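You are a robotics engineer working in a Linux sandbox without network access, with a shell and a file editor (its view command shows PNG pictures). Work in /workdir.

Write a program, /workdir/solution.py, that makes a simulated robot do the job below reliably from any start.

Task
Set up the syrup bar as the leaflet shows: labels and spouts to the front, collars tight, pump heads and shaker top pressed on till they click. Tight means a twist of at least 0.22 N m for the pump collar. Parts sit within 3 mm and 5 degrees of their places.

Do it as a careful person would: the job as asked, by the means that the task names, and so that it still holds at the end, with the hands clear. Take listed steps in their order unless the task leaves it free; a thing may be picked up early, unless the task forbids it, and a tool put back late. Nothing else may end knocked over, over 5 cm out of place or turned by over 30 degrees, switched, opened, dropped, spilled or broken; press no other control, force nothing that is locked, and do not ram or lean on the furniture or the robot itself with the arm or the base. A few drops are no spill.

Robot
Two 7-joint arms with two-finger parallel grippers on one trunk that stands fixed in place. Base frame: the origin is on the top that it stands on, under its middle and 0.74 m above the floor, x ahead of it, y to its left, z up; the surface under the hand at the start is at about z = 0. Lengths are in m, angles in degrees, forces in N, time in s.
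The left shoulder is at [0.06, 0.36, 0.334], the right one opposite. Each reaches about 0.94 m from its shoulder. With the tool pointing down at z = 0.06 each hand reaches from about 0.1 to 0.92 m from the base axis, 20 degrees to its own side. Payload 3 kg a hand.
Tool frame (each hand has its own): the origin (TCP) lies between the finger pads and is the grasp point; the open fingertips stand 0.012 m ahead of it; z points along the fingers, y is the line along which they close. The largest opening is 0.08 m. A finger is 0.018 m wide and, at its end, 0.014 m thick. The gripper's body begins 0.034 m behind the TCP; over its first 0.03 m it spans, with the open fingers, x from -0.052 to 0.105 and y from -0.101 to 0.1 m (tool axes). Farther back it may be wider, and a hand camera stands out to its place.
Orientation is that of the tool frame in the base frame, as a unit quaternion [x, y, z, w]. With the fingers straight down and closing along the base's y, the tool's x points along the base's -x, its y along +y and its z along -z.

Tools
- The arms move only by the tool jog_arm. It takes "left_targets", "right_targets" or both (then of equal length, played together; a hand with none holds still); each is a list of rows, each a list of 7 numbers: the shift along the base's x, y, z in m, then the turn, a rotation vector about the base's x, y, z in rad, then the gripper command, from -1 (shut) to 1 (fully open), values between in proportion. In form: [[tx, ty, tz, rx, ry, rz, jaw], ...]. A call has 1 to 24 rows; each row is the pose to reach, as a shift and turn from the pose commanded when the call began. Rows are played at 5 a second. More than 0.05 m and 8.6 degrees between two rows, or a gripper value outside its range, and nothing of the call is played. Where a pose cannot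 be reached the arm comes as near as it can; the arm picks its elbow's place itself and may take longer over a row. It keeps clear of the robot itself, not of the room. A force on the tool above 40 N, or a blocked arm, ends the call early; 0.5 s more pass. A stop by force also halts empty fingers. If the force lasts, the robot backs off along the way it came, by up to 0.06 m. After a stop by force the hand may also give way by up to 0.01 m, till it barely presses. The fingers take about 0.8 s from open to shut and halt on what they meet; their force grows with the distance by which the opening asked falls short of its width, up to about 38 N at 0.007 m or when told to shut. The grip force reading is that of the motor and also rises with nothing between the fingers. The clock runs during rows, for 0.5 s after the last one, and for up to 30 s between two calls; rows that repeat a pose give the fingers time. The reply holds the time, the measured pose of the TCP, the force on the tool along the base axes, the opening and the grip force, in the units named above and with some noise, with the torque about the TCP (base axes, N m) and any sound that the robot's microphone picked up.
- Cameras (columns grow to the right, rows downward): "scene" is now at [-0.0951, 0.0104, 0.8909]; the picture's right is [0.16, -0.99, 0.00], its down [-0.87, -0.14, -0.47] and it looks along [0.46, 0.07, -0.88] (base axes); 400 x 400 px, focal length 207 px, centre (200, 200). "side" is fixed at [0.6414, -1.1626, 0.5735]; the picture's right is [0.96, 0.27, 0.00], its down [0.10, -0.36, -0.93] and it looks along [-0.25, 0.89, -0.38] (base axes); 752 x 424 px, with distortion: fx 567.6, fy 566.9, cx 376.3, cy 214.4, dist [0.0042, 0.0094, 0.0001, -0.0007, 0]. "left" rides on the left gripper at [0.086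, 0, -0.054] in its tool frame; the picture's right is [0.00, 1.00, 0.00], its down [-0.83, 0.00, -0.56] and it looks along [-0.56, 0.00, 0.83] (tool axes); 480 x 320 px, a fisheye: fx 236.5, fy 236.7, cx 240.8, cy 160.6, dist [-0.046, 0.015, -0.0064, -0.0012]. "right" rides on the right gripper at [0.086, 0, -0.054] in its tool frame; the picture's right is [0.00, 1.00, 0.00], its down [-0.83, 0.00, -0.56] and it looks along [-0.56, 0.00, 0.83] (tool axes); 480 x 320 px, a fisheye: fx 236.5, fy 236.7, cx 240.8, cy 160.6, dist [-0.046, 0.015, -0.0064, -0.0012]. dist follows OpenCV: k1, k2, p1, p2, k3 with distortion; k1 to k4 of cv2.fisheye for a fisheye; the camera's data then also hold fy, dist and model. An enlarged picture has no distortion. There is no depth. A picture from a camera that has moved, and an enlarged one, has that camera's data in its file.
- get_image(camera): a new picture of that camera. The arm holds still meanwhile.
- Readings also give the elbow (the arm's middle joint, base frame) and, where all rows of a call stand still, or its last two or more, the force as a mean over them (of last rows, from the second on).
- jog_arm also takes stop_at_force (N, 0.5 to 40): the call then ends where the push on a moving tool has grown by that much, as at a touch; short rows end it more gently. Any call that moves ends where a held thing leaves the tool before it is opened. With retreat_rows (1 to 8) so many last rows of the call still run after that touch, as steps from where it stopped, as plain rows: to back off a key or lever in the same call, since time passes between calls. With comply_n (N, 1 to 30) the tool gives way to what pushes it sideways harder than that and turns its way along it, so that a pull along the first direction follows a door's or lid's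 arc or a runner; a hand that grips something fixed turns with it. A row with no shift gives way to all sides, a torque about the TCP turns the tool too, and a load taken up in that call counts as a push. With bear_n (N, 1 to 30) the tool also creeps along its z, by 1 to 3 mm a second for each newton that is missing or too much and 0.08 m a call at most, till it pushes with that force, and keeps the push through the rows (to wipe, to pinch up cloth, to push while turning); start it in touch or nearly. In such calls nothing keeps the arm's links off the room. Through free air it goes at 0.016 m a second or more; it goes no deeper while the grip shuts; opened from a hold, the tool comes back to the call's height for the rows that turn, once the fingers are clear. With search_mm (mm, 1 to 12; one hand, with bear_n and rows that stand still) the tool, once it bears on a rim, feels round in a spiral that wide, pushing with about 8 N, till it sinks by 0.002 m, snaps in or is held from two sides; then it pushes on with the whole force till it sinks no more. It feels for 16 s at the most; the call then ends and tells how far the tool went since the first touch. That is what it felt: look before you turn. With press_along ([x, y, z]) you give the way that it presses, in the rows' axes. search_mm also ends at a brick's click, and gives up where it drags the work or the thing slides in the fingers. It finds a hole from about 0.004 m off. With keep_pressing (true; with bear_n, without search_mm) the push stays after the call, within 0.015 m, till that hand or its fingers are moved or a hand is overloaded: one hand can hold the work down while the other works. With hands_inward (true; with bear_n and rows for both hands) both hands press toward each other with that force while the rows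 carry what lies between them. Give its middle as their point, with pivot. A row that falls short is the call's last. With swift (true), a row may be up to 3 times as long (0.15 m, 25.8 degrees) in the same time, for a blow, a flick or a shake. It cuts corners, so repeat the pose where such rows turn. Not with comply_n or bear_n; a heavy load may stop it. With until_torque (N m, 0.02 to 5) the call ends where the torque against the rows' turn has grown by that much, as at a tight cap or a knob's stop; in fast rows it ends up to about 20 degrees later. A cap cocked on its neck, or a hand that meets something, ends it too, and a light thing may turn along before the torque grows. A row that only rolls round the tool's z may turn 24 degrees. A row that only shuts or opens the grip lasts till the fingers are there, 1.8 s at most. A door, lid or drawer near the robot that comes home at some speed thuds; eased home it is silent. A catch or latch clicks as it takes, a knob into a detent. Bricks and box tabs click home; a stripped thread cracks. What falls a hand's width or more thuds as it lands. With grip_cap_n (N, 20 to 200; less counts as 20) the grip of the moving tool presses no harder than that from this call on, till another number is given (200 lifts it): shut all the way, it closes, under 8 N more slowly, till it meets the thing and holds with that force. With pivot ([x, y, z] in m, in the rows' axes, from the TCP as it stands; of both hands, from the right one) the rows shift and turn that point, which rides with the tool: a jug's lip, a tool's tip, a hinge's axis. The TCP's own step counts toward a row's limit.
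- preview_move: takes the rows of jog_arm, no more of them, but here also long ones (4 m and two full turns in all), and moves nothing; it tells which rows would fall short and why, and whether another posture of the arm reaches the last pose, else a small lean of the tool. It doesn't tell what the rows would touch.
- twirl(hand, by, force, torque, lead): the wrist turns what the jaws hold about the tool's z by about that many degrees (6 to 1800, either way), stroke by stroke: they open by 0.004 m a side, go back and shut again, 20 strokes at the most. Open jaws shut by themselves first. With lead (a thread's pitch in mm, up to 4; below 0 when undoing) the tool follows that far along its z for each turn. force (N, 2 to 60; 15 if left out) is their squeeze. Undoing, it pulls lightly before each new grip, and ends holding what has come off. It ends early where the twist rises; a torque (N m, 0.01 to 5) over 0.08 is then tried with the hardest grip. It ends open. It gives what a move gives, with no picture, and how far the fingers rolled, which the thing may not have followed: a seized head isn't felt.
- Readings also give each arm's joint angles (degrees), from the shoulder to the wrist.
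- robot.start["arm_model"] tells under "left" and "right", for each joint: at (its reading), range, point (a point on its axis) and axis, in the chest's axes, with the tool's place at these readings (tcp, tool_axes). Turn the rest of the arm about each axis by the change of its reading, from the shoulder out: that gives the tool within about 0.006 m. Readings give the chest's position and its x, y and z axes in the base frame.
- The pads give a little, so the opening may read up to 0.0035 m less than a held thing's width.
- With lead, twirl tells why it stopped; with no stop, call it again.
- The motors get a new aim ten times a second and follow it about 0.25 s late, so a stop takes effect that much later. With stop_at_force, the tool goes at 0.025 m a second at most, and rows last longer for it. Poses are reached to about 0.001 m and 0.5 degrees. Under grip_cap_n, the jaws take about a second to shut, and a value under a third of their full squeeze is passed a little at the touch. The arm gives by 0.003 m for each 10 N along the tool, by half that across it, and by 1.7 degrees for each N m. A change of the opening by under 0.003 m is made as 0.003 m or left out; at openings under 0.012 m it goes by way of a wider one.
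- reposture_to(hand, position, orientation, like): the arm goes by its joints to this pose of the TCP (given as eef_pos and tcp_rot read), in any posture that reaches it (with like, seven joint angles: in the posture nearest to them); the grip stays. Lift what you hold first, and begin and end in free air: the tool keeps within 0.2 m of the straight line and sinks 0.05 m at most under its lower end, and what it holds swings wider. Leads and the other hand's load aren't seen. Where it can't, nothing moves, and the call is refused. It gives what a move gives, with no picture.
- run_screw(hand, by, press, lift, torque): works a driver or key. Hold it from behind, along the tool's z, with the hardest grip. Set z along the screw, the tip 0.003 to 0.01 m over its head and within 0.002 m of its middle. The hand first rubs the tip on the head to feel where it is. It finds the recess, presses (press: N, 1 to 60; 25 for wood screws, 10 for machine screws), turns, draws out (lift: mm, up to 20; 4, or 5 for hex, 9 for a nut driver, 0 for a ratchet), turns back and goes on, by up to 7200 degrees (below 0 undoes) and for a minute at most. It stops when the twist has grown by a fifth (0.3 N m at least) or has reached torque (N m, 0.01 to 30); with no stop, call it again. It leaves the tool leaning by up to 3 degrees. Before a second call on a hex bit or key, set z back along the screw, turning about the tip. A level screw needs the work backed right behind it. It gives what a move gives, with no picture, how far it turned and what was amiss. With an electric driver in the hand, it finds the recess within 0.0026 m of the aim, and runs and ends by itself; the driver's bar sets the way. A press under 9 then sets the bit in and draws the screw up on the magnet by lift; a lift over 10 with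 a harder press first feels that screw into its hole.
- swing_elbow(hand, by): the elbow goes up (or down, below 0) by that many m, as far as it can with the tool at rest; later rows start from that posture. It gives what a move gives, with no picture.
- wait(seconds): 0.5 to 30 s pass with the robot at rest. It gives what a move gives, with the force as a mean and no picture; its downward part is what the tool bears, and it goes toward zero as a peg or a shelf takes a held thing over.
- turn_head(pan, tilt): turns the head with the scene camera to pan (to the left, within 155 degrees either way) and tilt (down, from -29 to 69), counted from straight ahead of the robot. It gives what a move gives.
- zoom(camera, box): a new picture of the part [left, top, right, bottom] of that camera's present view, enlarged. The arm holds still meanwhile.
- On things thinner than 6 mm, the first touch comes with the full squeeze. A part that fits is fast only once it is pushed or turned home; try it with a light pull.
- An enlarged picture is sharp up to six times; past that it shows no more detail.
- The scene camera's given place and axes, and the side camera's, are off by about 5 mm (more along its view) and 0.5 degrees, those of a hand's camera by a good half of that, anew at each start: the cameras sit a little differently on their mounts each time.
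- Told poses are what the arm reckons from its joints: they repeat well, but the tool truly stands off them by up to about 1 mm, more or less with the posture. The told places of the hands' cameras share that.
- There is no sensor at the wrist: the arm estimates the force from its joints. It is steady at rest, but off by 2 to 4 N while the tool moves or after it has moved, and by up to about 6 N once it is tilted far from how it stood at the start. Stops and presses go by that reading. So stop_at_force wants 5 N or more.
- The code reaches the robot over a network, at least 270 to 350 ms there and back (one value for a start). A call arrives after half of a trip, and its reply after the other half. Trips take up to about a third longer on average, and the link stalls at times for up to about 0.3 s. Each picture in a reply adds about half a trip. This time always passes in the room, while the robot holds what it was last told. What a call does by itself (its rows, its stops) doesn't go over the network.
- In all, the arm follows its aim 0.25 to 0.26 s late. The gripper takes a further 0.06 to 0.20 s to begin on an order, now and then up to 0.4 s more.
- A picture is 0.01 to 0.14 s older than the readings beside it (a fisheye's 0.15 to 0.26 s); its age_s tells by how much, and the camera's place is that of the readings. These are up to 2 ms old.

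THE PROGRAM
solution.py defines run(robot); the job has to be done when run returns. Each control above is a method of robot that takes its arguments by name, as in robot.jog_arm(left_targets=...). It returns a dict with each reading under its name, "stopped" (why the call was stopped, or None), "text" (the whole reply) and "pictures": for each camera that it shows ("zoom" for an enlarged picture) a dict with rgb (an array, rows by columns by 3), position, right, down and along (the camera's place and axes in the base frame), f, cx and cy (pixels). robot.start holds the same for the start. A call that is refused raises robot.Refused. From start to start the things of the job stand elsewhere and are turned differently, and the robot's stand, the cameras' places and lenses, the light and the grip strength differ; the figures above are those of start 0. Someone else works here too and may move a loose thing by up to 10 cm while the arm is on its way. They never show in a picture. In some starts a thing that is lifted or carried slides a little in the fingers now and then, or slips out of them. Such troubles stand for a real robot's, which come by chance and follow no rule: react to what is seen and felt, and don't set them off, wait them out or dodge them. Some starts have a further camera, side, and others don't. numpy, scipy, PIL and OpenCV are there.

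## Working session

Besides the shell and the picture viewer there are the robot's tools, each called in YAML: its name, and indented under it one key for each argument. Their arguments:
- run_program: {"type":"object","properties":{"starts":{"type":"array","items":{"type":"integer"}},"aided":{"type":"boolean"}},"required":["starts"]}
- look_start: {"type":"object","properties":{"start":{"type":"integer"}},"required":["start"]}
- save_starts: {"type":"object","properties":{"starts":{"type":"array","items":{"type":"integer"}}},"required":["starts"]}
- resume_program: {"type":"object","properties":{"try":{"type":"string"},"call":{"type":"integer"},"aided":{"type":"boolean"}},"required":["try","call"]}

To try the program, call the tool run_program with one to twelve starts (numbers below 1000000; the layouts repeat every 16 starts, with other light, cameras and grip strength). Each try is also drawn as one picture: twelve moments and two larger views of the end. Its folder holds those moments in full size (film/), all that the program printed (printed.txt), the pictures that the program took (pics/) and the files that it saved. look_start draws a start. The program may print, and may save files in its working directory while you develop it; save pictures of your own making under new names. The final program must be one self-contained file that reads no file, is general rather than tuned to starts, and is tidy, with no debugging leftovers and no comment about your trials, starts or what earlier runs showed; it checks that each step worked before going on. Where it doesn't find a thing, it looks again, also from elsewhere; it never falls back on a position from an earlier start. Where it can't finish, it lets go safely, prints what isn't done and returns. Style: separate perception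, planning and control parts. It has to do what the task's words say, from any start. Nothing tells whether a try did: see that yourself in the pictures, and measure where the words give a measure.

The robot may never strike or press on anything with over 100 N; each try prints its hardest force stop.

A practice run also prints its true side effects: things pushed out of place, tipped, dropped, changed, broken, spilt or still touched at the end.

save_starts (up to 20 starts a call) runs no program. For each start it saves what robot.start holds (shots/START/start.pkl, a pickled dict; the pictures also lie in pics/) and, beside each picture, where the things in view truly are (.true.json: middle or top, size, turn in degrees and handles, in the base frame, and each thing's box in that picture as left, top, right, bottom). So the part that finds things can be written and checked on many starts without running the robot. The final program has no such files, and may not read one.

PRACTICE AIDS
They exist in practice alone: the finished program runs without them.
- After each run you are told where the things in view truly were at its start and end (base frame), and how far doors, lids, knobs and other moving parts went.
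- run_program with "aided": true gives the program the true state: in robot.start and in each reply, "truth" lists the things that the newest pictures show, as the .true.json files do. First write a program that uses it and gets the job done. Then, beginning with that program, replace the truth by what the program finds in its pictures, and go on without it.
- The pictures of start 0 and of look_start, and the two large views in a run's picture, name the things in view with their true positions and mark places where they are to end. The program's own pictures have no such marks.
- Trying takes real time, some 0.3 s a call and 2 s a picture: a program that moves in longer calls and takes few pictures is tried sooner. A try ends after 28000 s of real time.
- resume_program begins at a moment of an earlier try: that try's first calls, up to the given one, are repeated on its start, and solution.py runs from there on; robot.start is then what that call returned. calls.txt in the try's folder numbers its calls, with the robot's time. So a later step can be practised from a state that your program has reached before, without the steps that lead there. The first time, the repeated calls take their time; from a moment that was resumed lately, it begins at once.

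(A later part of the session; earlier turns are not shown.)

View /workdir/v/all_scene.png

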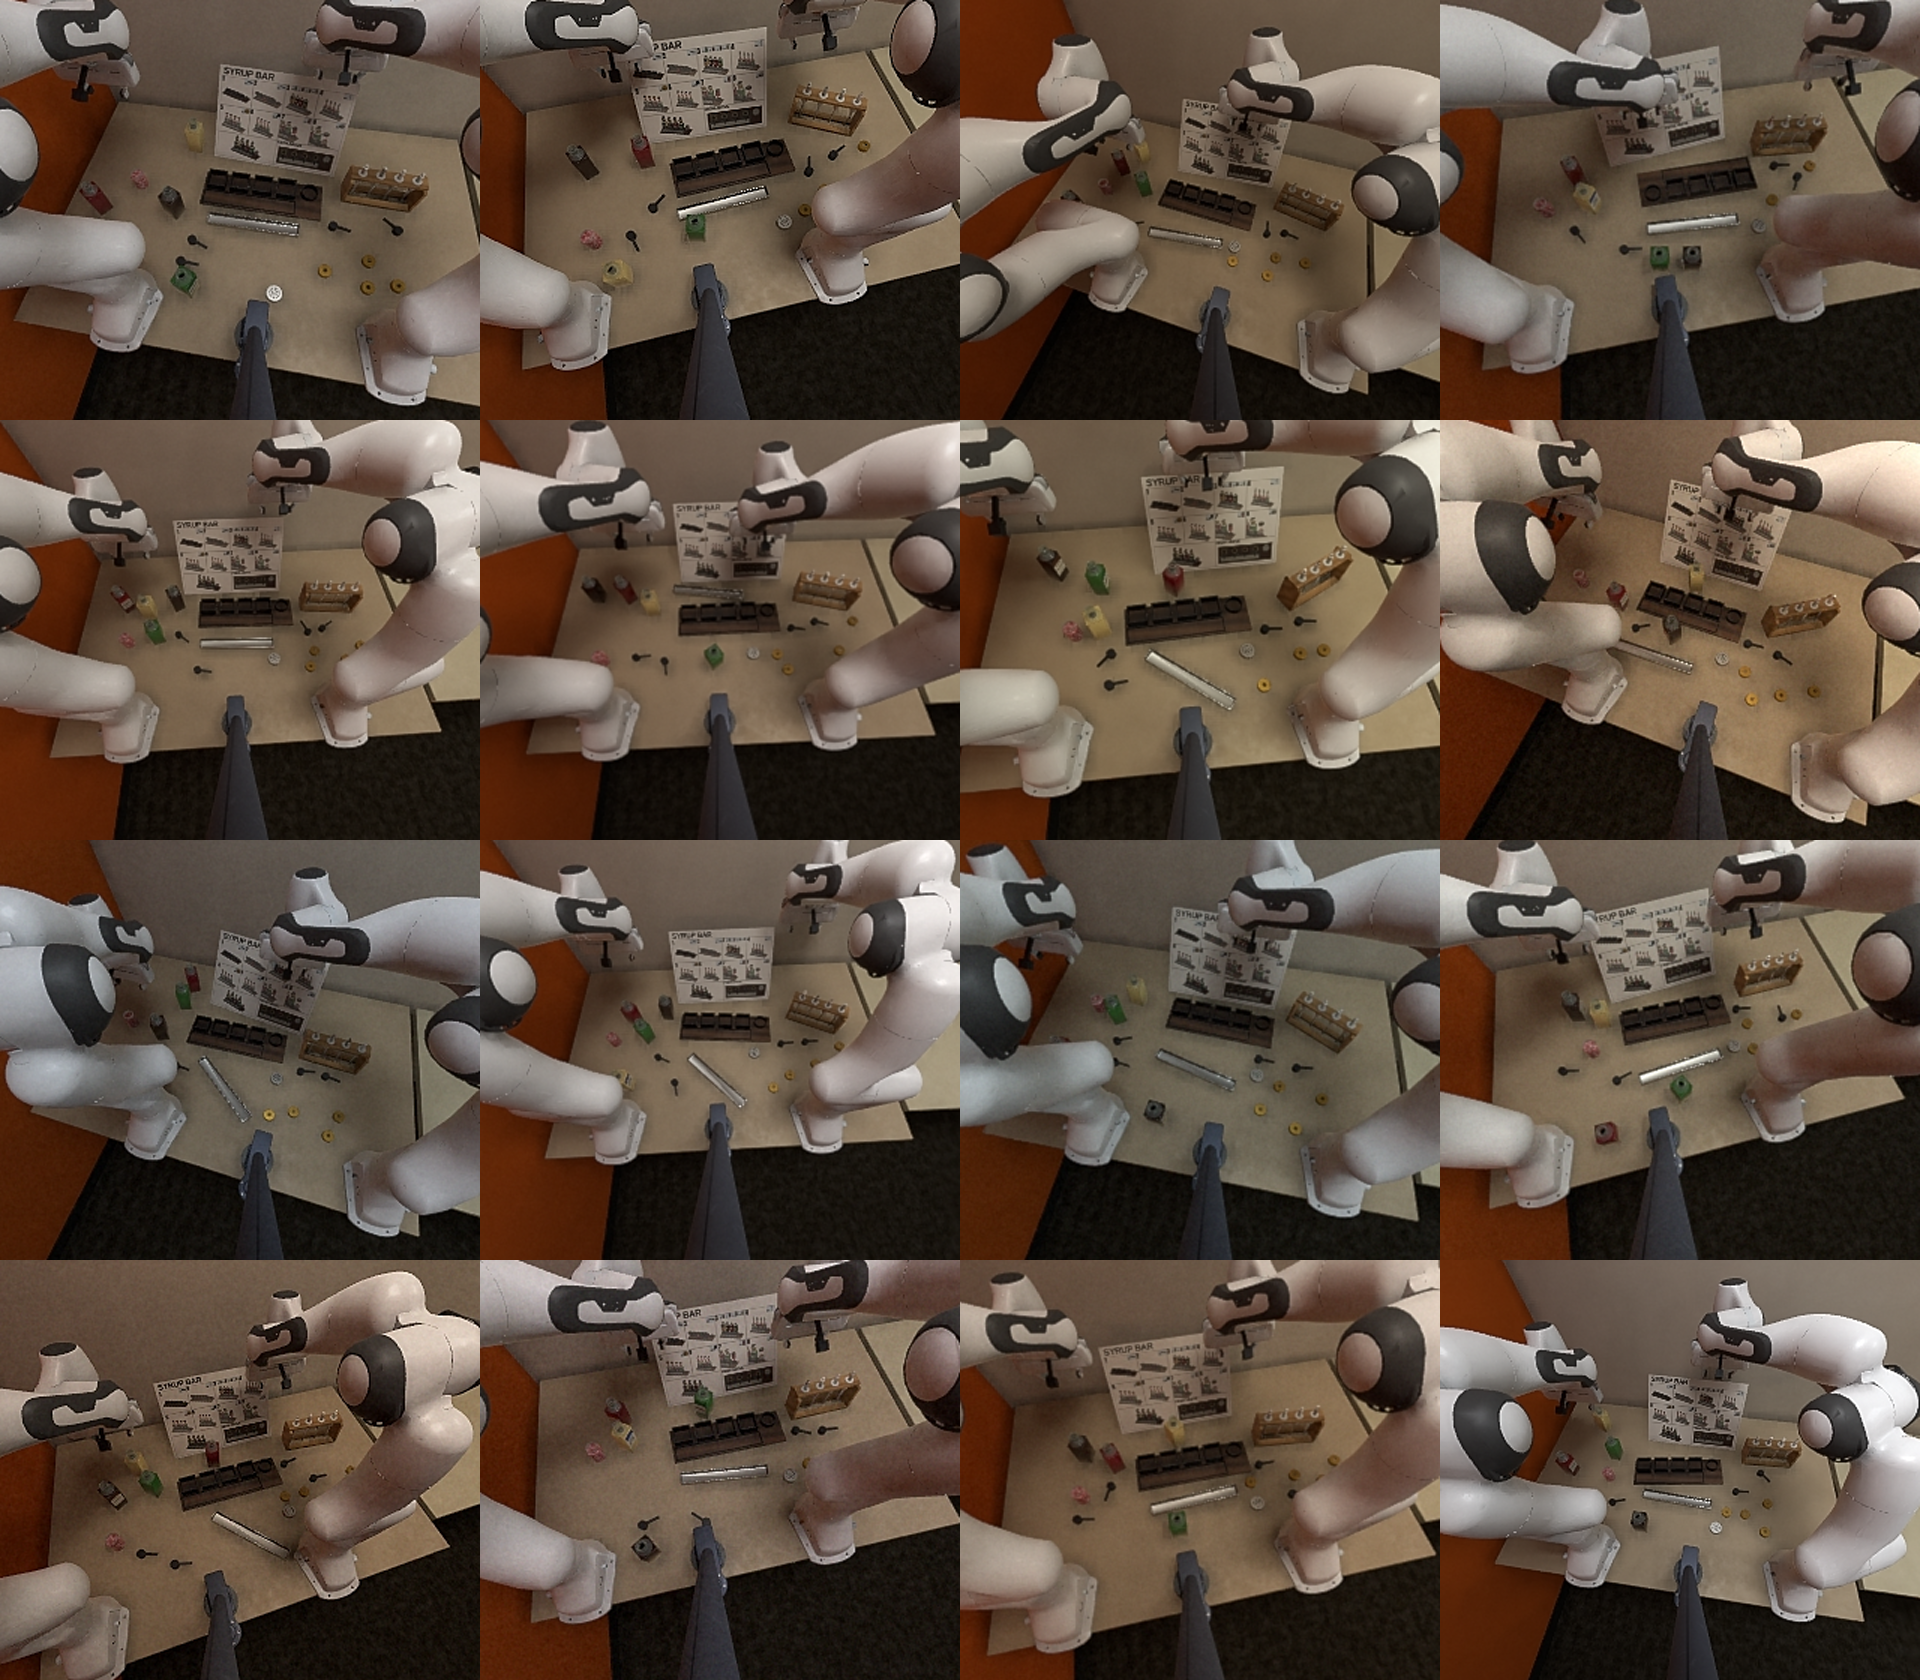

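```bash
cd /workdir; grep -E "^---|stand|trough|flask|shaker" v/list.txt | sed -n '48,200p' | cut -c1-100
cat > solution.py <<'EOF'
import numpy as np, cv2, pickle, time
def run(robot):
    s=robot.start
    print([k for k in dir(robot) if not k.startswith('_')])
    if 'truth' in s: print(s['truth'])
    # move the hands outward and up
    for i in range(1):
        L=np.array([0.45,0.6,0.4])-np.array(s['left_eef_pos']); R=np.array([0.45,-0.55,0.4])-np.array(s['right_eef_pos'])
        n=16
        r=robot.jog_arm(left_targets=[list(L*(k+1)/n)+[0,0,0,1] for k in range(n)],right_targets=[list(R*(k+1)/n)+[0,0,0,1] for k in range(n)])
        print(r['text']); print(list(r['pictures']), list(r))
    r=robot.turn_head(pan=0,tilt=50)
    print(r['text'])
    p=r['pictures']['scene'] if 'scene' in r['pictures'] else robot.get_image(camera='scene')['pictures']['scene']
    def proj(X):
        d=np.array(X)-p['position']; z=d@p['along']
        return p['cx']+p['f']*(d@p['right'])/z, p['cy']+p['f']*(d@p['down'])/z
    u,v=proj([0.64,0.036,0.14])
    print(u,v)
    u=int(u);v=int(v)
    z=robot.zoom(camera='scene',box=[u-55,v-55,u+55,v+55]); print(z['text'], {k:(v.shape if k=='rgb' else v) for k,v in z['pictures']['zoom'].items()})
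    for du in(-24,24):
        for dv in (-20,20):
            z=robot.zoom(camera='scene',box=[u+du-30,v+dv-30,u+du+30,v+dv+30]); print(z['text'], {k:(v.shape if k=='rgb' else v) for k,v in z['pictures']['zoom'].items()})
    u,v=proj([0.43,0.036,0.02]);u=int(u);v=int(v)
    z=robot.zoom(camera='scene',box=[u-50,v-30,u+50,v+30]); print(z['text'], {k:(v.shape if k=='rgb' else v) for k,v in z['pictures']['zoom'].items()})
EOF
```

```text
   syrup stand [0.38, -0.05, 0.022] [0.39, 0.125, 0.044] -89.0 0
--- 6 16
   cake batter syrup flask [0.355, 0.255, 0.068] [0.05, 0.05, 0.135] -160.0 0
   chocolate syrup flask [0.583, 0.41, 0.068] [0.05, 0.05, 0.135] -24.0 0
   drip trough [0.174, -0.002, 0.01] [0.29, 0.04, 0.02] 54.0 0
   mint syrup flask [0.513, 0.26, 0.068] [0.05, 0.05, 0.135] -8.0 0
   raspberry syrup flask [0.489, 0.021, 0.068] [0.05, 0.05, 0.135] 53.0 0
   sprinkle shaker [0.346, 0.335, 0.034] [0.044, 0.044, 0.068] -76.0 0
   syrup stand [0.367, -0.011, 0.022] [0.39, 0.125, 0.044] -87.0 0
--- 7 16
   cake batter syrup flask [0.506, 0.184, 0.068] [0.05, 0.05, 0.135] -155.0 0
   chocolate syrup flask [0.274, 0.189, 0.068] [0.05, 0.05, 0.135] -130.0 0
   drip trough [0.18, 0.229, 0.01] [0.29, 0.04, 0.02] -89.0 0
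   mint syrup flask [0.193, 0.654, 0.068] [0.05, 0.05, 0.135] -87.0 0
   raspberry syrup flask [0.332, 0.419, 0.068] [0.05, 0.05, 0.135] -6.0 0
   sprinkle shaker [0.368, 0.597, 0.034] [0.044, 0.044, 0.068] -129.0 0
   syrup stand [0.39, 0.16, 0.022] [0.39, 0.125, 0.044] -90.0 0
--- 8 16
   cake batter syrup flask [0.176, 0.468, 0.068] [0.05, 0.05, 0.135] -122.0 0
   chocolate syrup flask [0.356, 0.484, 0.068] [0.05, 0.05, 0.135] -156.0 0
   drip trough [0.205, 0.177, 0.01] [0.29, 0.04, 0.02] 53.0 0
   mint syrup flask [0.528, 0.452, 0.068] [0.05, 0.05, 0.135] 110.0 0
   raspberry syrup flask [0.63, 0.452, 0.068] [0.05, 0.05, 0.135] 32.0 0
   sprinkle shaker [0.375, 0.628, 0.034] [0.044, 0.044, 0.068] -87.0 0
   syrup stand [0.414, 0.186, 0.022] [0.39, 0.125, 0.044] -88.0 0
--- 9 16
   cake batter syrup flask [0.187, 0.348, 0.068] [0.05, 0.05, 0.135] -8.0 0
   chocolate syrup flask [0.507, 0.201, 0.068] [0.05, 0.05, 0.135] 85.0 0
   drip trough [0.189, 0.004, 0.01] [0.29, 0.04, 0.02] -136.0 0
   mint syrup flask [0.395, 0.287, 0.068] [0.05, 0.05, 0.135] 138.0 0
   raspberry syrup flask [0.485, 0.35, 0.068] [0.05, 0.05, 0.135] 156.0 0
   sprinkle shaker [0.379, 0.421, 0.034] [0.044, 0.044, 0.068] 52.0 0
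   syrup stand [0.422, -0.047, 0.022] [0.39, 0.125, 0.044] -95.0 0
--- 10 16
   cake batter syrup flask [0.512, 0.362, 0.068] [0.05, 0.05, 0.135] 174.0 0
   chocolate syrup flask [0.079, 0.177, 0.068] [0.05, 0.05, 0.135] -5.0 0
   drip trough [0.259, 0.094, 0.01] [0.29, 0.04, 0.02] -105.0 0
   mint syrup flask [0.416, 0.416, 0.068] [0.05, 0.05, 0.135] -146.0 0
   raspberry syrup flask [0.231, 0.532, 0.068] [0.05, 0.05, 0.135] -90.0 0
   sprinkle shaker [0.447, 0.499, 0.034] [0.044, 0.044, 0.068] 43.0 0
   syrup stand [0.458, 0.037, 0.022] [0.39, 0.125, 0.044] -92.0 0
--- 11 16
   cake batter syrup flask [0.447, 0.121, 0.068] [0.05, 0.05, 0.135] 172.0 0
   chocolate syrup flask [0.498, 0.209, 0.068] [0.05, 0.05, 0.135] -7.0 0
   drip trough [0.213, -0.107, 0.01] [0.29, 0.04, 0.02] -85.0 0
   mint syrup flask [0.122, -0.082, 0.068] [0.05, 0.05, 0.135] 25.0 0
   raspberry syrup flask [0.044, 0.152, 0.068] [0.05, 0.05, 0.135] 91.0 0
   sprinkle shaker [0.337, 0.173, 0.034] [0.044, 0.044, 0.068] -111.0 0
   syrup stand [0.397, -0.128, 0.022] [0.39, 0.125, 0.044] -90.0 0
--- 12 16
   cake batter syrup flask [0.547, 0.182, 0.068] [0.05, 0.05, 0.135] 68.0 0
   chocolate syrup flask [0.436, 0.274, 0.068] [0.05, 0.05, 0.135] -55.0 0
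   drip trough [0.175, -0.146, 0.01] [0.29, 0.04, 0.02] 44.0 0
   mint syrup flask [0.443, 0.139, 0.068] [0.05, 0.05, 0.135] 55.0 0
   raspberry syrup flask [0.505, -0.106, 0.068] [0.05, 0.05, 0.135] 76.0 0
   sprinkle shaker [0.275, 0.286, 0.034] [0.044, 0.044, 0.068] -85.0 0
   syrup stand [0.39, -0.14, 0.022] [0.39, 0.125, 0.044] -90.0 0
--- 13 16
   cake batter syrup flask [0.426, 0.194, 0.068] [0.05, 0.05, 0.135] -33.0 0
   chocolate syrup flask [0.052, 0.162, 0.068] [0.05, 0.05, 0.135] 31.0 0
   drip trough [0.244, -0.102, 0.01] [0.29, 0.04, 0.02] 84.0 0
   mint syrup flask [0.502, -0.087, 0.068] [0.05, 0.05, 0.135] -129.0 0
   raspberry syrup flask [0.519, 0.207, 0.068] [0.05, 0.05, 0.135] -117.0 0
   sprinkle shaker [0.406, 0.3, 0.034] [0.044, 0.044, 0.068] -60.0 0
   syrup stand [0.384, -0.144, 0.022] [0.39, 0.125, 0.044] -90.0 0
--- 14 16
   cake batter syrup flask [0.495, -0.035, 0.068] [0.05, 0.05, 0.135] 30.0 0
   chocolate syrup flask [0.492, 0.285, 0.068] [0.05, 0.05, 0.135] 163.0 0
   drip trough [0.251, -0.058, 0.01] [0.29, 0.04, 0.02] -88.0 0
   mint syrup flask [0.165, 0.008, 0.068] [0.05, 0.05, 0.135] -1.0 0
   raspberry syrup flask [0.432, 0.184, 0.068] [0.05, 0.05, 0.135] 113.0 0
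   sprinkle shaker [0.332, 0.301, 0.034] [0.044, 0.044, 0.068] -86.0 0
   syrup stand [0.378, -0.076, 0.022] [0.39, 0.125, 0.044] -90.0 0
--- 15 16
   cake batter syrup flask [0.62, 0.496, 0.068] [0.05, 0.05, 0.135] 163.0 0
   chocolate syrup flask [0.145, 0.198, 0.068] [0.05, 0.05, 0.135] 92.0 0
   drip trough [0.275, 0.081, 0.01] [0.29, 0.04, 0.02] -93.0 0
   mint syrup flask [0.461, 0.391, 0.068] [0.05, 0.05, 0.135] 84.0 0
   raspberry syrup flask [0.354, 0.567, 0.068] [0.05, 0.05, 0.135] -9.0 0
   sprinkle shaker [0.341, 0.388, 0.034] [0.044, 0.044, 0.068] -135.0 0
   syrup stand [0.407, 0.092, 0.022] [0.39, 0.125, 0.044] -82.0 0
```

run_program:
  starts: [0]
  aided: true

```text
start 0: the program ran to its end; ended at 9 s after 9 calls; force stops 1, the hardest at 47 N; side effects: none; picture: runs/002_start0/film.png
truly, at the start (base frame, m): syrup stand middle [0.432, 0.036, 0.022], turned -90.0 degrees; drip trough middle [0.323, 0.049, 0.01], turned -90.0 degrees; cake batter syrup flask middle [0.605, 0.294, 0.068], turned 87.0 degrees; pump middle [0.488, -0.254, 0.084], turned -92.0 degrees; chocolate syrup flask middle [0.335, 0.304, 0.068], turned 155.0 degrees; pump middle [0.486, -0.306, 0.084], turned -92.0 degrees; raspberry syrup flask middle [0.313, 0.541, 0.068], turned 54.0 degrees; pump middle [0.485, -0.358, 0.084], turned -92.0 degrees; mint syrup flask middle [0.101, 0.201, 0.068], turned -18.0 degrees; pump middle [0.483, -0.41, 0.084], turned -92.0 degrees; sprinkle shaker middle [0.418, 0.443, 0.034], turned -180.0 degrees; pump collar middle [0.208, -0.178, 0.009], turned -122.0 degrees; pump head middle [0.353, -0.217, 0.011], turned -10.0 degrees; pump collar middle [0.258, -0.303, 0.009], turned -68.0 degrees;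 pump head middle [0.384, -0.378, 0.011], turned 140.0 degrees; pump collar middle [0.179, -0.299, 0.009], turned -75.0 degrees
truly, at the end (base frame, m): syrup stand middle [0.432, 0.036, 0.022], turned -90.0 degrees; drip trough middle [0.323, 0.049, 0.01], turned -90.0 degrees; cake batter syrup flask middle [0.605, 0.294, 0.068], turned 87.0 degrees; pump middle [0.488, -0.254, 0.084], turned -92.0 degrees; chocolate syrup flask middle [0.335, 0.304, 0.068], turned 155.0 degrees; pump middle [0.486, -0.306, 0.084], turned -92.0 degrees; raspberry syrup flask middle [0.313, 0.541, 0.068], turned 54.0 degrees; pump middle [0.485, -0.358, 0.084], turned -92.0 degrees; mint syrup flask middle [0.101, 0.201, 0.068], turned -18.0 degrees; pump middle [0.483, -0.41, 0.084], turned -92.0 degrees; sprinkle shaker middle [0.418, 0.443, 0.034], turned -180.0 degrees; pump collar middle [0.208, -0.178, 0.009], turned -122.0 degrees; pump head middle [0.353, -0.217, 0.011], turned -10.0 degrees; pump collar middle [0.258, -0.303, 0.009], turned -68.0 degrees; pump head middle [0.384, -0.378, 0.011], turned 140.0 degrees; pump collar middle [0.179, -0.299, 0.009], turned -75.0 degrees
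 0.1
left_joint angles: [-19.7, -18.8, -9.0, 129.4, -3.2, 69.6, -27.9]
left_elbow: [0.0321, 0.3641, 0.659]
right_eef_pos: [0.4543, -0.5398, 0.3977]
right_tcp_rot: [-0.001, 1.0, 0.002, 0.001]
right_ft_force: [-0.7, 2.0, 0.7]
right_ft_torque: [-0.12, -0.16, -0.06]
right_width: 0.08
right_grip_force: 0.0
right_joint angles: [-2.9, -23.7, -19.0, 132.1, -7.8, 70.6, -18.0]
right_elbow: [0.0031, -0.384, 0.6548]
chest position: [0.0001, -0.0002, 0.334]
chest axes: [[1.0, 0.0, 0.0], [0.0, 1.0, 0.0], [0.0, 0.0, 1.0]]
head pan, tilt: [0.1, 50.0]
stops so far: 1, the hardest at 47 N
193.10250088628834 188.37017660773617
3.64 times; it has an f, cx and cy of its own {'position': array([-8.070e-02,  1.000e-04,  9.064e-01]), 'right': array([ 0.0012, -1.    ,  0.    ]), 'down': array([-0.7658, -0.0009, -0.6431]), 'along': array([ 0.6431,  0.0008, -0.7658]), 'f': 752.0, 'cx': 225.5, 'cy': 243.6, 'age_s': 0.018, 'rgb': (400, 400, 3)}
6.67 times; it has an f, cx and cy of its own {'position': array([-8.070e-02,  1.000e-04,  9.064e-01]), 'right': array([ 0.0012, -1.    ,  0.    ]), 'down': array([-0.7658, -0.0009, -0.6431]), 'along': array([ 0.6431,  0.0008, -0.7658]), 'f': 1378.8, 'cx': 406.7, 'cy': 413.3, 'age_s': 0.04, 'rgb': (400, 400, 3)}
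6.67 times; it has an f, cx and cy of its own {'position': array([-8.070e-02,  1.000e-04,  9.064e-01]), 'right': array([ 0.0012, -1.    ,  0.    ]), 'down': array([-0.7658, -0.0009, -0.6431]), 'along': array([ 0.6431,  0.0008, -0.7658]), 'f': 1378.8, 'cx': 406.7, 'cy': 146.7, 'age_s': 0.018, 'rgb': (400, 400, 3)}
6.67 times; it has an f, cx and cy of its own {'position': array([-8.070e-02,  1.000e-04,  9.064e-01]), 'right': array([ 0.0012, -1.    ,  0.    ]), 'down': array([-0.7658, -0.0009, -0.6431]), 'along': array([ 0.6431,  0.0008, -0.7658]), 'f': 1378.8, 'cx': 86.7, 'cy': 413.3, 'age_s': 0.043, 'rgb': (400, 400, 3)}
6.67 times; it has an f, cx and cy of its own {'position': array([-8.070e-02,  1.000e-04,  9.064e-01]), 'right': array([ 0.0012, -1.    ,  0.    ]), 'down': array([-0.7658, -0.0009, -0.6431]), 'along': array([ 0.6431,  0.0008, -0.7658]), 'f': 1378.8, 'cx': 86.7, 'cy': 146.7, 'age_s': 0.024, 'rgb': (400, 400, 3)}
4.00 times; it has an f, cx and cy of its own {'position': array([-8.070e-02,  1.000e-04,  9.064e-01]), 'right': array([ 0.0012, -1.    ,  0.    ]), 'down': array([-0.7658, -0.0009, -0.6431]), 'along': array([ 0.6431,  0.0008, -0.7658]), 'f': 827.3, 'cx': 232.0, 'cy': 56.0, 'age_s': 0.025, 'rgb': (400, 400, 3)}
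```

```bash
cd /workdir; ls -R runs; cat runs/002_start0/calls.txt; head -c 9000 runs/002_start0/printed.txt | cut -c1-900
```

```text
runs:
002_start0

runs/002_start0:
calls.txt
film
film.png
pics
printed.txt
solution.py

runs/002_start0/film:
00_0s.png
01_0s.png
02_6s.png
03_6s.png
04_6s.png
05_6s.png
06_6s.png
07_6s.png
08_6s.png
09_6s.png
10_9s.png
11_9s.png

runs/002_start0/pics:
000_left.json
000_left.png
000_right.json
000_right.png
000_scene.json
000_scene.png
000_side.json
000_side.png
004_scene.json
004_scene.png
005_zoom.json
005_zoom.png
006_zoom.json
006_zoom.png
007_zoom.json
007_zoom.png
008_zoom.json
008_zoom.png
009_zoom.json
009_zoom.png
010_zoom.json
010_zoom.png
1 4.1 s jog_arm
2 5.6 s turn_head
3 5.9 s get_image
4 6.3 s zoom
5 6.8 s zoom
6 7.3 s zoom
7 7.8 s zoom
8 8.2 s zoom
9 8.7 s zoom
['Refused', 'start']
[{'name': 'syrup stand', 'centre': [0.432, 0.036, 0.022], 'size': [0.39, 0.125, 0.044], 'yaw': -90.0, 'tilt': 0, 'foot_top_z': [0.0, 0.044]}, {'name': 'drip trough', 'centre': [0.323, 0.049, 0.01], 'size': [0.29, 0.04, 0.02], 'yaw': -90.0, 'tilt': 0, 'foot_top_z': [0.0, 0.02]}, {'name': 'cake batter syrup flask', 'centre': [0.605, 0.294, 0.068], 'size': [0.05, 0.05, 0.135], 'yaw': 87.0, 'tilt': 0, 'foot_top_z': [0.0, 0.135]}, {'name': 'pump', 'centre': [0.488, -0.254, 0.084], 'size': [0.027, 0.027, 0.156], 'yaw': -92.0, 'tilt': 0, 'foot_top_z': [0.006, 0.162]}, {'name': 'chocolate syrup flask', 'centre': [0.335, 0.304, 0.068], 'size': [0.05, 0.05, 0.135], 'yaw': 155.0, 'tilt': 0, 'foot_top_z': [0.0, 0.135]}, {'name': 'pump', 'centre': [0.486, -0.306, 0.084], 'size': [0.027, 0.027, 0.156], 'yaw': -92.0, 'tilt': 0, 'foot_top_z': [0.006, 0.162]}, {'name': 'raspberry syrup flask', 'centre': 
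time_s: 4.1
left_eef_pos: [0.4525, 0.5845, 0.3923]
left_tcp_rot: [0.008, 1.0, 0.0, -0.004]
left_ft_force: [0.0, -2.0, -0.4]
left_ft_torque: [0.15, 0.0, -0.12]
left_width: 0.08
left_grip_force: 0.1
left_joint angles: [-19.6, -18.8, -9.0, 129.4, -3.3, 69.6, -28.0]
left_elbow: [0.0321, 0.3641, 0.659]
right_eef_pos: [0.454, -0.5401, 0.3977]
right_tcp_rot: [-0.001, 1.0, 0.002, 0.001]
right_ft_force: [-0.8, 2.1, 0.7]
right_ft_torque: [-0.13, -0.16, -0.07]
right_width: 0.08
right_grip_force: 0.0
right_joint angles: [-3.0, -23.7, -19.0, 132.1, -7.7, 70.6, -18.0]
right_elbow: [0.0031, -0.384, 0.6548]
left joints allow a turn about the tool's z of: [190.0, -150.0]
right joints allow a turn about the tool's z of: [150.0, -240.0]
chest position: [0.0001, -0.0002, 0.334]
chest axes: [[1.0, 0.0, 0.0], [0.0, 1.0, 0.0], [0.0, 0.0, 1.0]]
head pan, tilt: [9.1, 62.2]
stops so far: 1, the hardest at 47 N
stopped in row 16 (left hand): the force on the tool passed its limit at 47 N (the readings are from after the stop); the commanded pose is now the measured one
[] ['stopped', 'text', 'time_s', 'left_eef_pos', 'left_tcp_rot', 'left_ft_force', 'left_ft_torque', 'left_width', 'left_grip_force', 'left_joint angles', 'left_elbow', 'right_eef_pos', 'right_tcp_rot', 'right_ft_force', 'right_ft_torque', 'right_width', 'right_grip_force', 'right_joint angles', 'right_elbow', "left joints allow a turn about the tool's z of", "right joints allow a turn about the tool's z of", 'chest position', 'chest axes', 'head pan, tilt', 'stops so far', 'stopped in row 16 (left hand)', 'truth', 'pictures']
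time_s: 5.6
left_eef_pos: [0.4525, 0.5844, 0.3923]
left_tcp_rot: [0.008, 1.0, -0.001, -0.003]
left_ft_force: [0.2, -0.8, 0.1]
left_ft_torque: [0.16, -0.01, -0.14]
left_width: 0.08
left_grip_force: 0.1
left_joint angles: [-19.7, -18.8, -9.0, 129.4, -3.2, 69.6, -27.9]
left_elbow: [0.0321, 0.3641, 0.659]
right_eef_pos: [0.4543, -0.5398, 0.3977]
right_tcp_rot: [-0.001, 1.0, 0.002, 0.001]
right_ft_force: [-0.7, 2.0, 0.7]
right_ft_torque: [-0.12, -0.16, -0.06]
right_width: 0.08
right_grip_force: 0.0
right_joint angles: [-2.9, -23.7, -19.0, 132.1, -7.8, 70.6, -18.0]
right_elbow: [0.0031, -0.384, 0.6548]
chest position: [0.0001, -0.0002, 0.334]
chest axes: [[1.0, 0.0, 0.0], [0.0, 1.0, 0.0], [0.0, 0.0, 1.0]]
head pan, tilt: [0.1, 50.0]
stops so far: 1, the hardest at 47 N
193.10250088628834 188.37017660773617
3.64 times; it has an f, cx and cy of its own {'position': array([-8.070e-02,  1.000e-04,  9.064e-01]), 'right': array([ 0.0012, -1.    ,  0.    ]), 'down': array([-0.7658, -0.0009, -0.6431]), 'along': array([ 0.6431,  0.0008, -0.7658]), 'f': 752.0, 'cx': 225.5, 'cy': 243.6, 'age_s': 0.018, 'rgb': (400, 400, 3)}
6.67 times; it has an f, cx and cy of its own {'position': array([-8.070e-02,  1.000e-04,  9.064e-01]), 'right': array([ 0.0012, -1.    ,  0.    ]), 'down': array([-0.7658, -0.0009, -0.6431]), 'along': array([ 0.6431,  0.0008, -0.7658]), 'f': 1378.8, 'cx': 406.7, 'cy': 413.3, 'age_s': 0.04, 'rgb': (400, 400, 3)}
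6.67 times; it has an f, cx and cy of its own {'position': array([-8.070e-02,  1.000e-04,  9.064e-01]), 'right': array([ 0.0012, -1.    ,  0.    ]), 'down': array([-0.7658, -0.0009, -0.6431]), 'along': array([ 0.6431,  0.0008, -0.7658]), 'f': 1378.8, 'cx': 406.7, 'cy': 146.7, 'age_s': 0.018, 'rgb': (400, 400, 3)}
6.67 times; it has an f, cx and cy of its own {'position': array([-8.070e-02,  1.000e-04,  9.064e-01]), 'right': array([ 0.0012, -1.    ,  0.    ]), 'down': array([-0.7658, -0.0009, -0.6431]), 'along': array([ 0.6431,  0.0008, -0.7658]), 'f': 1378.8, 'cx': 86.7, 'cy': 413.3, 'age_s': 0.043, 'rgb': (400, 400, 3)}
6.67 times; it has an f, cx and cy of its own {'position': array([-8.070e-02,  1.000e-04,  9.064e-01]), 'right': array([ 0.0012, -1.    ,  0.    ]), 'down': array([-0.7658, -0.0009, -0.6431]), 'along': array([ 0.6431,  0.0008, -0.7658]), 'f': 1378.8, 'cx': 86.7, 'cy': 146.7, 'age_s': 0.024, 'rgb': (400, 400, 3)}
4.00 times; it has an f, cx and cy of its own {'position': array([-8.070e-02,  1.000e-04,  9.064e-01]), 'right': array([ 0.0012, -1.    ,  0.    ]), 'down': array([-0.7658, -0.0009, -0.6431]), 'along': array([ 0.6431,  0.0008, -0.7658]), 'f': 827.3, 'cx': 232.0, 'cy': 56.0, 'age_s': 0.025, 'rgb': (400, 400, 3)}
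```

View /workdir/runs/002_start0/film.png

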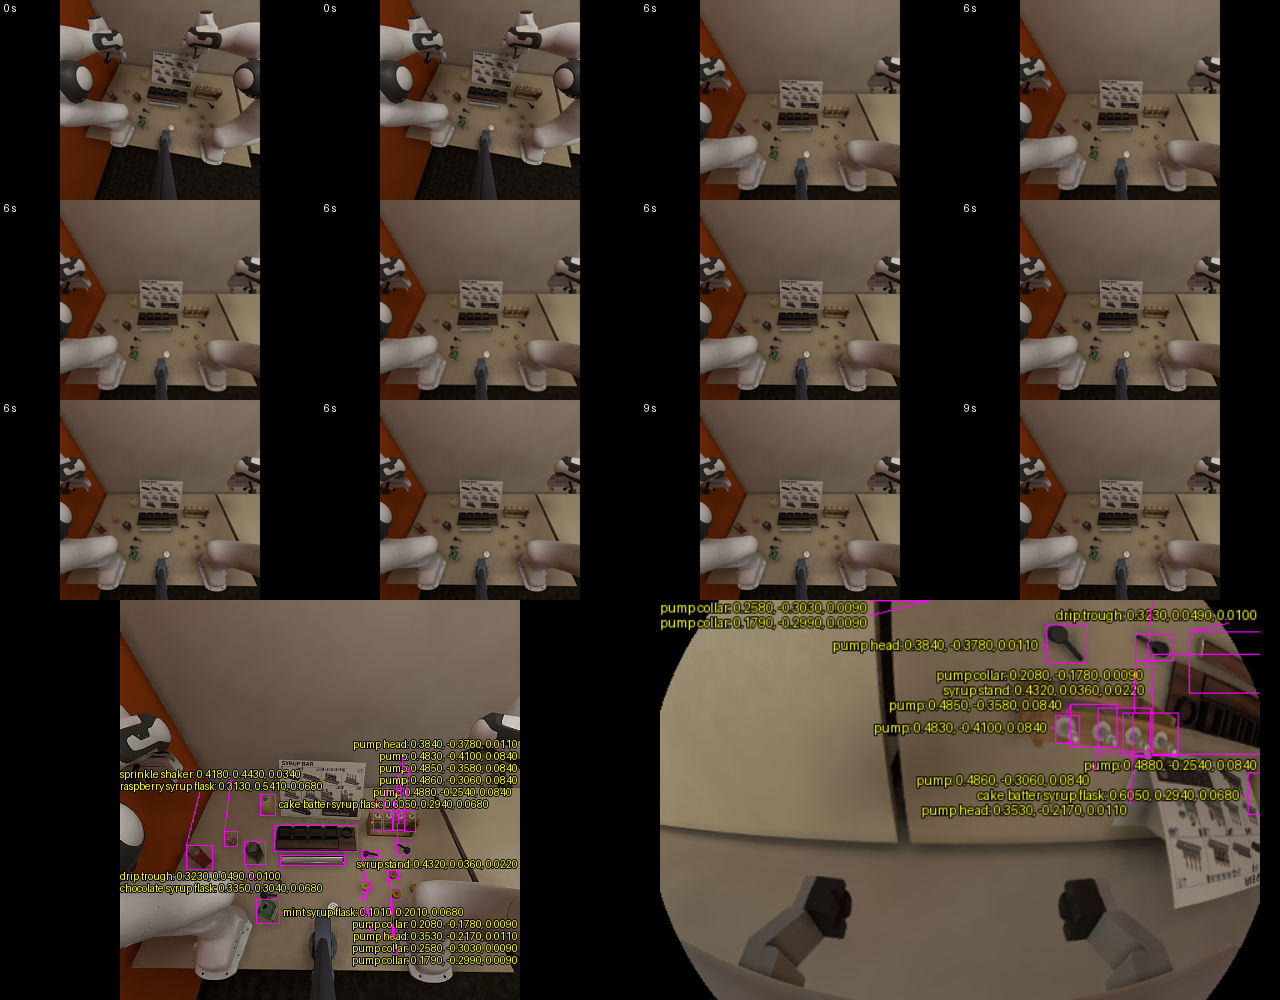

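```bash
cd /workdir; python3 -c "
import cv2, numpy as np
p='runs/002_start0/pics/'
a=[cv2.imread(p+f'{i:03d}_zoom.png') for i in range(5,11)]
g=np.vstack([np.hstack([a[1],a[3]]),np.hstack([a[2],a[4]])])
cv2.imwrite('v/a.png',cv2.resize(g,None,fx=2,fy=2,interpolation=cv2.INTER_CUBIC))
cv2.imwrite('v/b.png',cv2.resize(np.hstack([a[0],a[5]]),None,fx=2,fy=2,interpolation=cv2.INTER_CUBIC))
"
```

```text
(no output)
```

View /workdir/v/a.png

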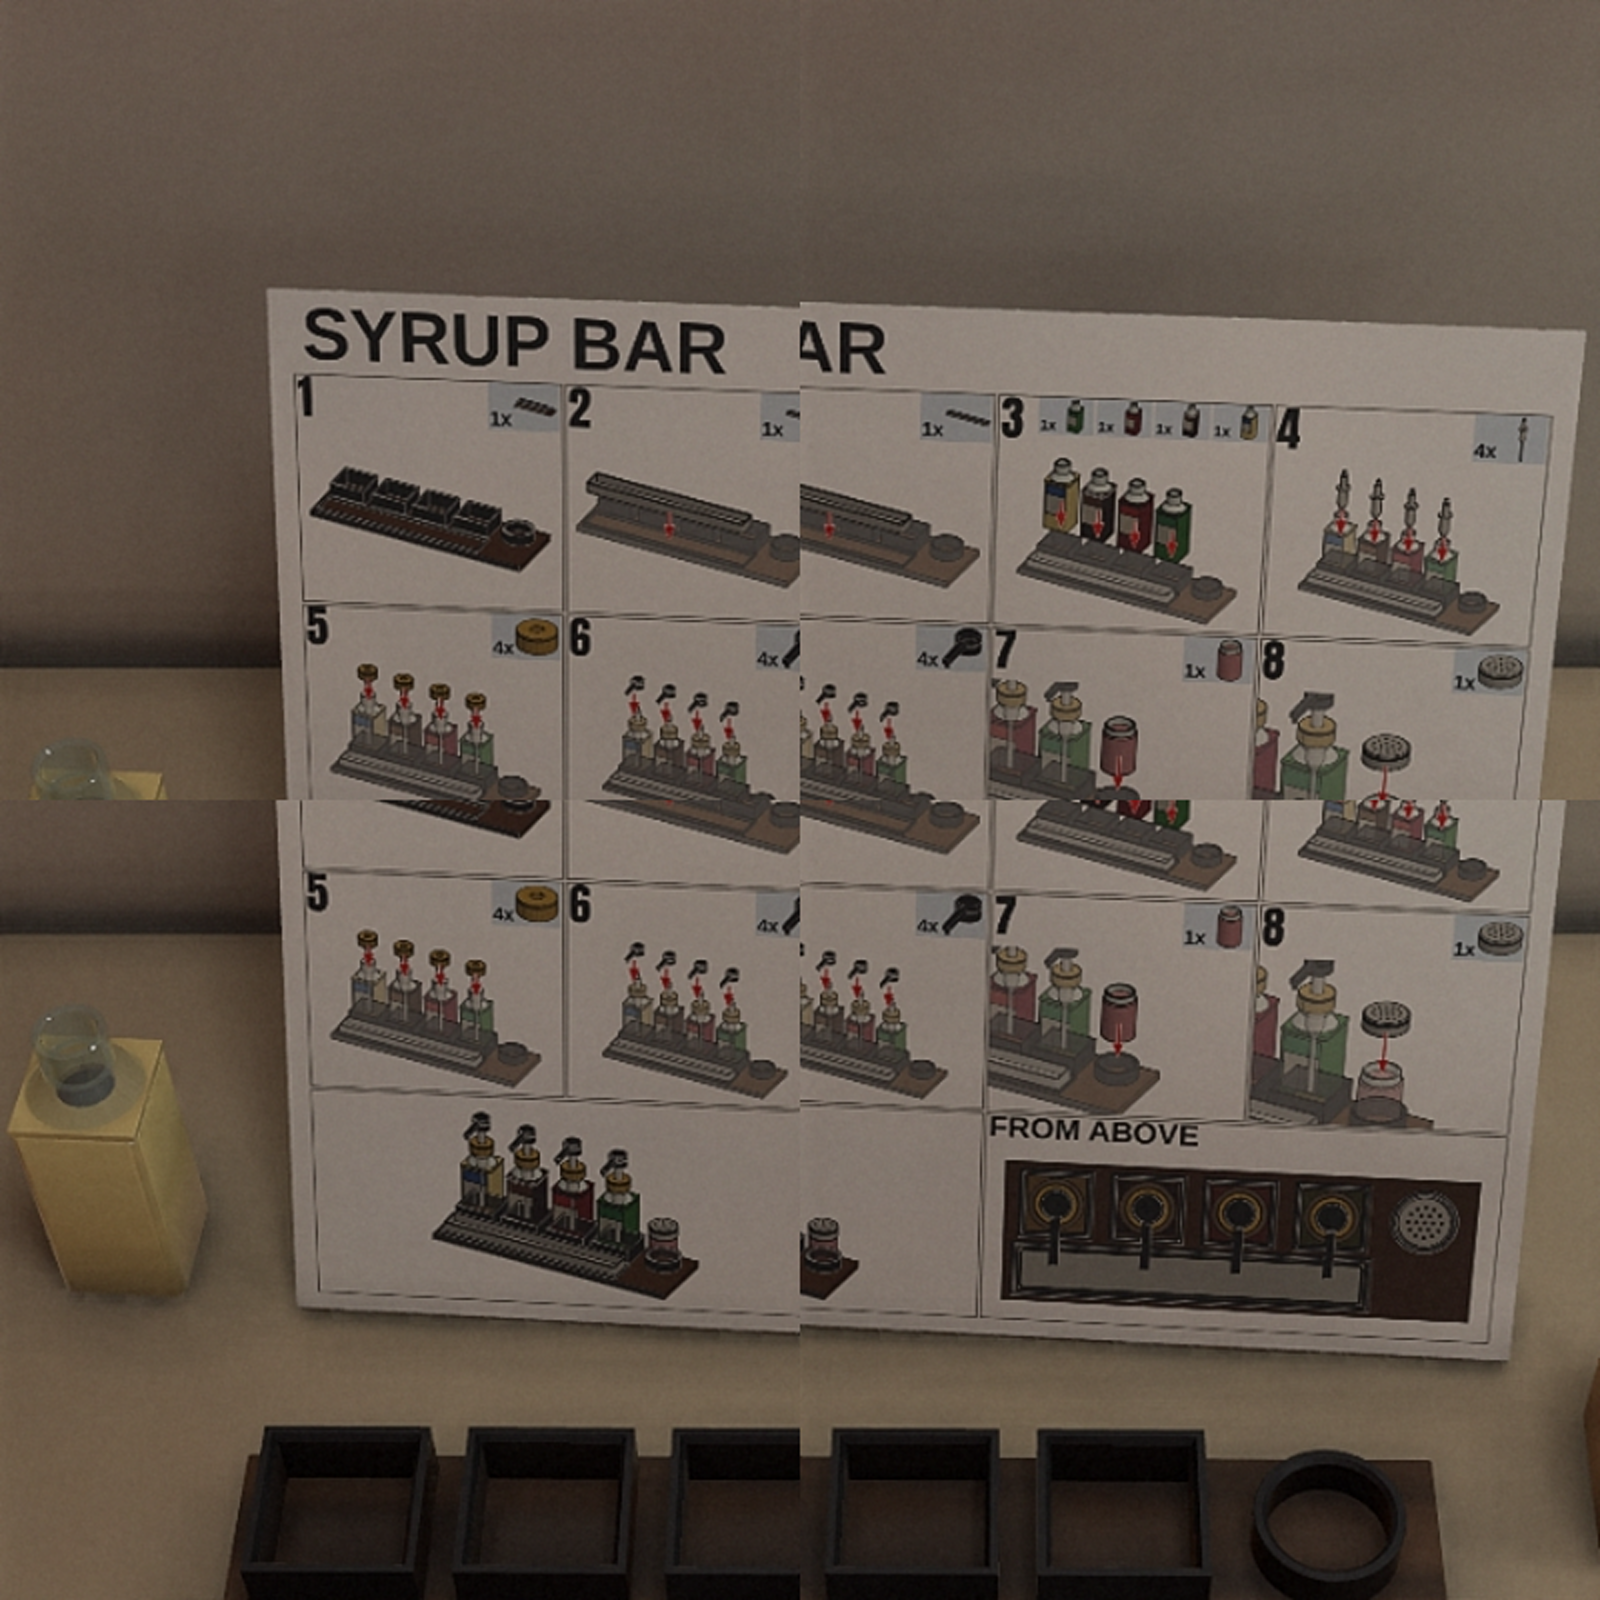

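View /workdir/v/b.png

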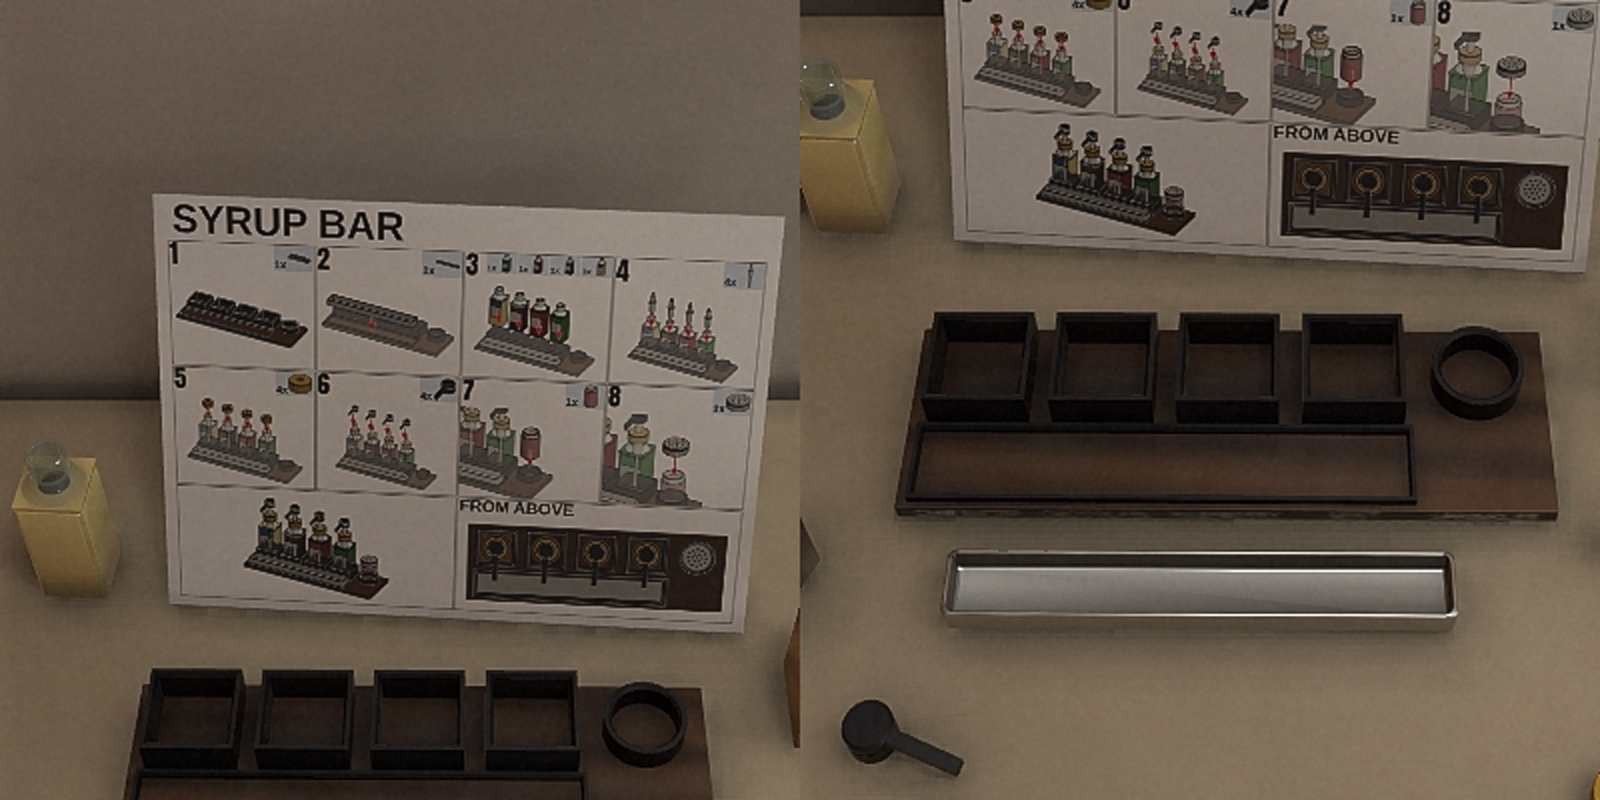

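```bash
cd /workdir; mkdir -p dev; cat > dev/lib.py <<'EOF'
import numpy as np, cv2, json, pickle, glob
def load_pic(path):
    j=json.load(open(path[:-4]+'.json'))
    for k in ('position','right','down','along','dist'):
        if k in j: j[k]=np.array(j[k],float)
    j['rgb']=cv2.imread(path)[...,::-1].copy()
    return j
def proj(p,X):
    X=np.asarray(X,float); d=X-p['position']
    x=d@p['right']; y=d@p['down']; z=d@p['along']
    f=p['f']; fy=p.get('fy',f)
    if p.get('model')=='fisheye':
        r=np.hypot(x,y)+1e-12; th=np.arctan2(r,z); k=p['dist']; t2=th*th
        td=th*(1+t2*(k[0]+t2*(k[1]+t2*(k[2]+t2*k[3]))))
        return np.stack([p['cx']+f*td*x/r,p['cy']+fy*td*y/r],-1)
    return np.stack([p['cx']+f*x/z,p['cy']+fy*y/z],-1)
def ortho(p,z=0,xr=(-0.2,0.9),yr=(-0.8,0.95),res=0.003):
    xs=np.arange(xr[1],xr[0],-res); ys=np.arange(yr[1],yr[0],-res)
    X,Y=np.meshgrid(xs,ys,indexing='ij')
    uv=proj(p,np.stack([X,Y,np.full_like(X,z)],-1)).astype(np.float32)
    return cv2.remap(p['rgb'],uv[...,0]-.5,uv[...,1]-.5,cv2.INTER_LINEAR)
def truth(s):
    return json.load(open(f'/workdir/shots/{s%16}/pics/000_scene.true.json'))['things']
def save(name,rgb): cv2.imwrite('/workdir/v/'+name,np.ascontiguousarray(rgb[...,::-1]))
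def grid(ims,n):
    h=max(i.shape[0] for i in ims); w=max(i.shape[1] for i in ims)
    ims=[cv2.copyMakeBorder(i,0,h-i.shape[0],0,w-i.shape[1],cv2.BORDER_CONSTANT) for i in ims]
    while len(ims)%n: ims.append(np.zeros_like(ims[0]))
    return np.vstack([np.hstack(ims[i:i+n]) for i in range(0,len(ims),n)])
EOF
cat > solution.py <<'EOF'
import numpy as np, cv2, pickle, time
def run(robot):
    s=robot.start
    st=[t for t in s['truth'] if t['name']=='syrup stand'][0]['centre']
    L=np.array([0.36,0.33,0.5])-np.array(s['left_eef_pos']); R=np.array([0.36,-0.45,0.5])-np.array(s['right_eef_pos'])
    n=16
    r=robot.jog_arm(left_targets=[list(L*(k+1)/n)+[0,0,0,1] for k in range(n)],right_targets=[list(R*(k+1)/n)+[0,0,0,1] for k in range(n)])
    print(r['stopped'])
    r=robot.turn_head(pan=0,tilt=60)
    p=robot.get_image(camera='scene')['pictures']['scene']
    def proj(X):
        d=np.array(X)-p['position']; z=d@p['along']
        return p['cx']+p['f']*(d@p['right'])/z, p['cy']+p['f']*(d@p['down'])/z
    u,v=proj([0.62,st[1],0.12])
    u=int(u);v=int(v); h=int(p['f']*0.24)
    z=robot.zoom(camera='scene',box=[u-h,v-h,u+h,v+h])
    robot.get_image(camera='left')
    robot.get_image(camera='right')
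EOF
```

```text
(no output)
```

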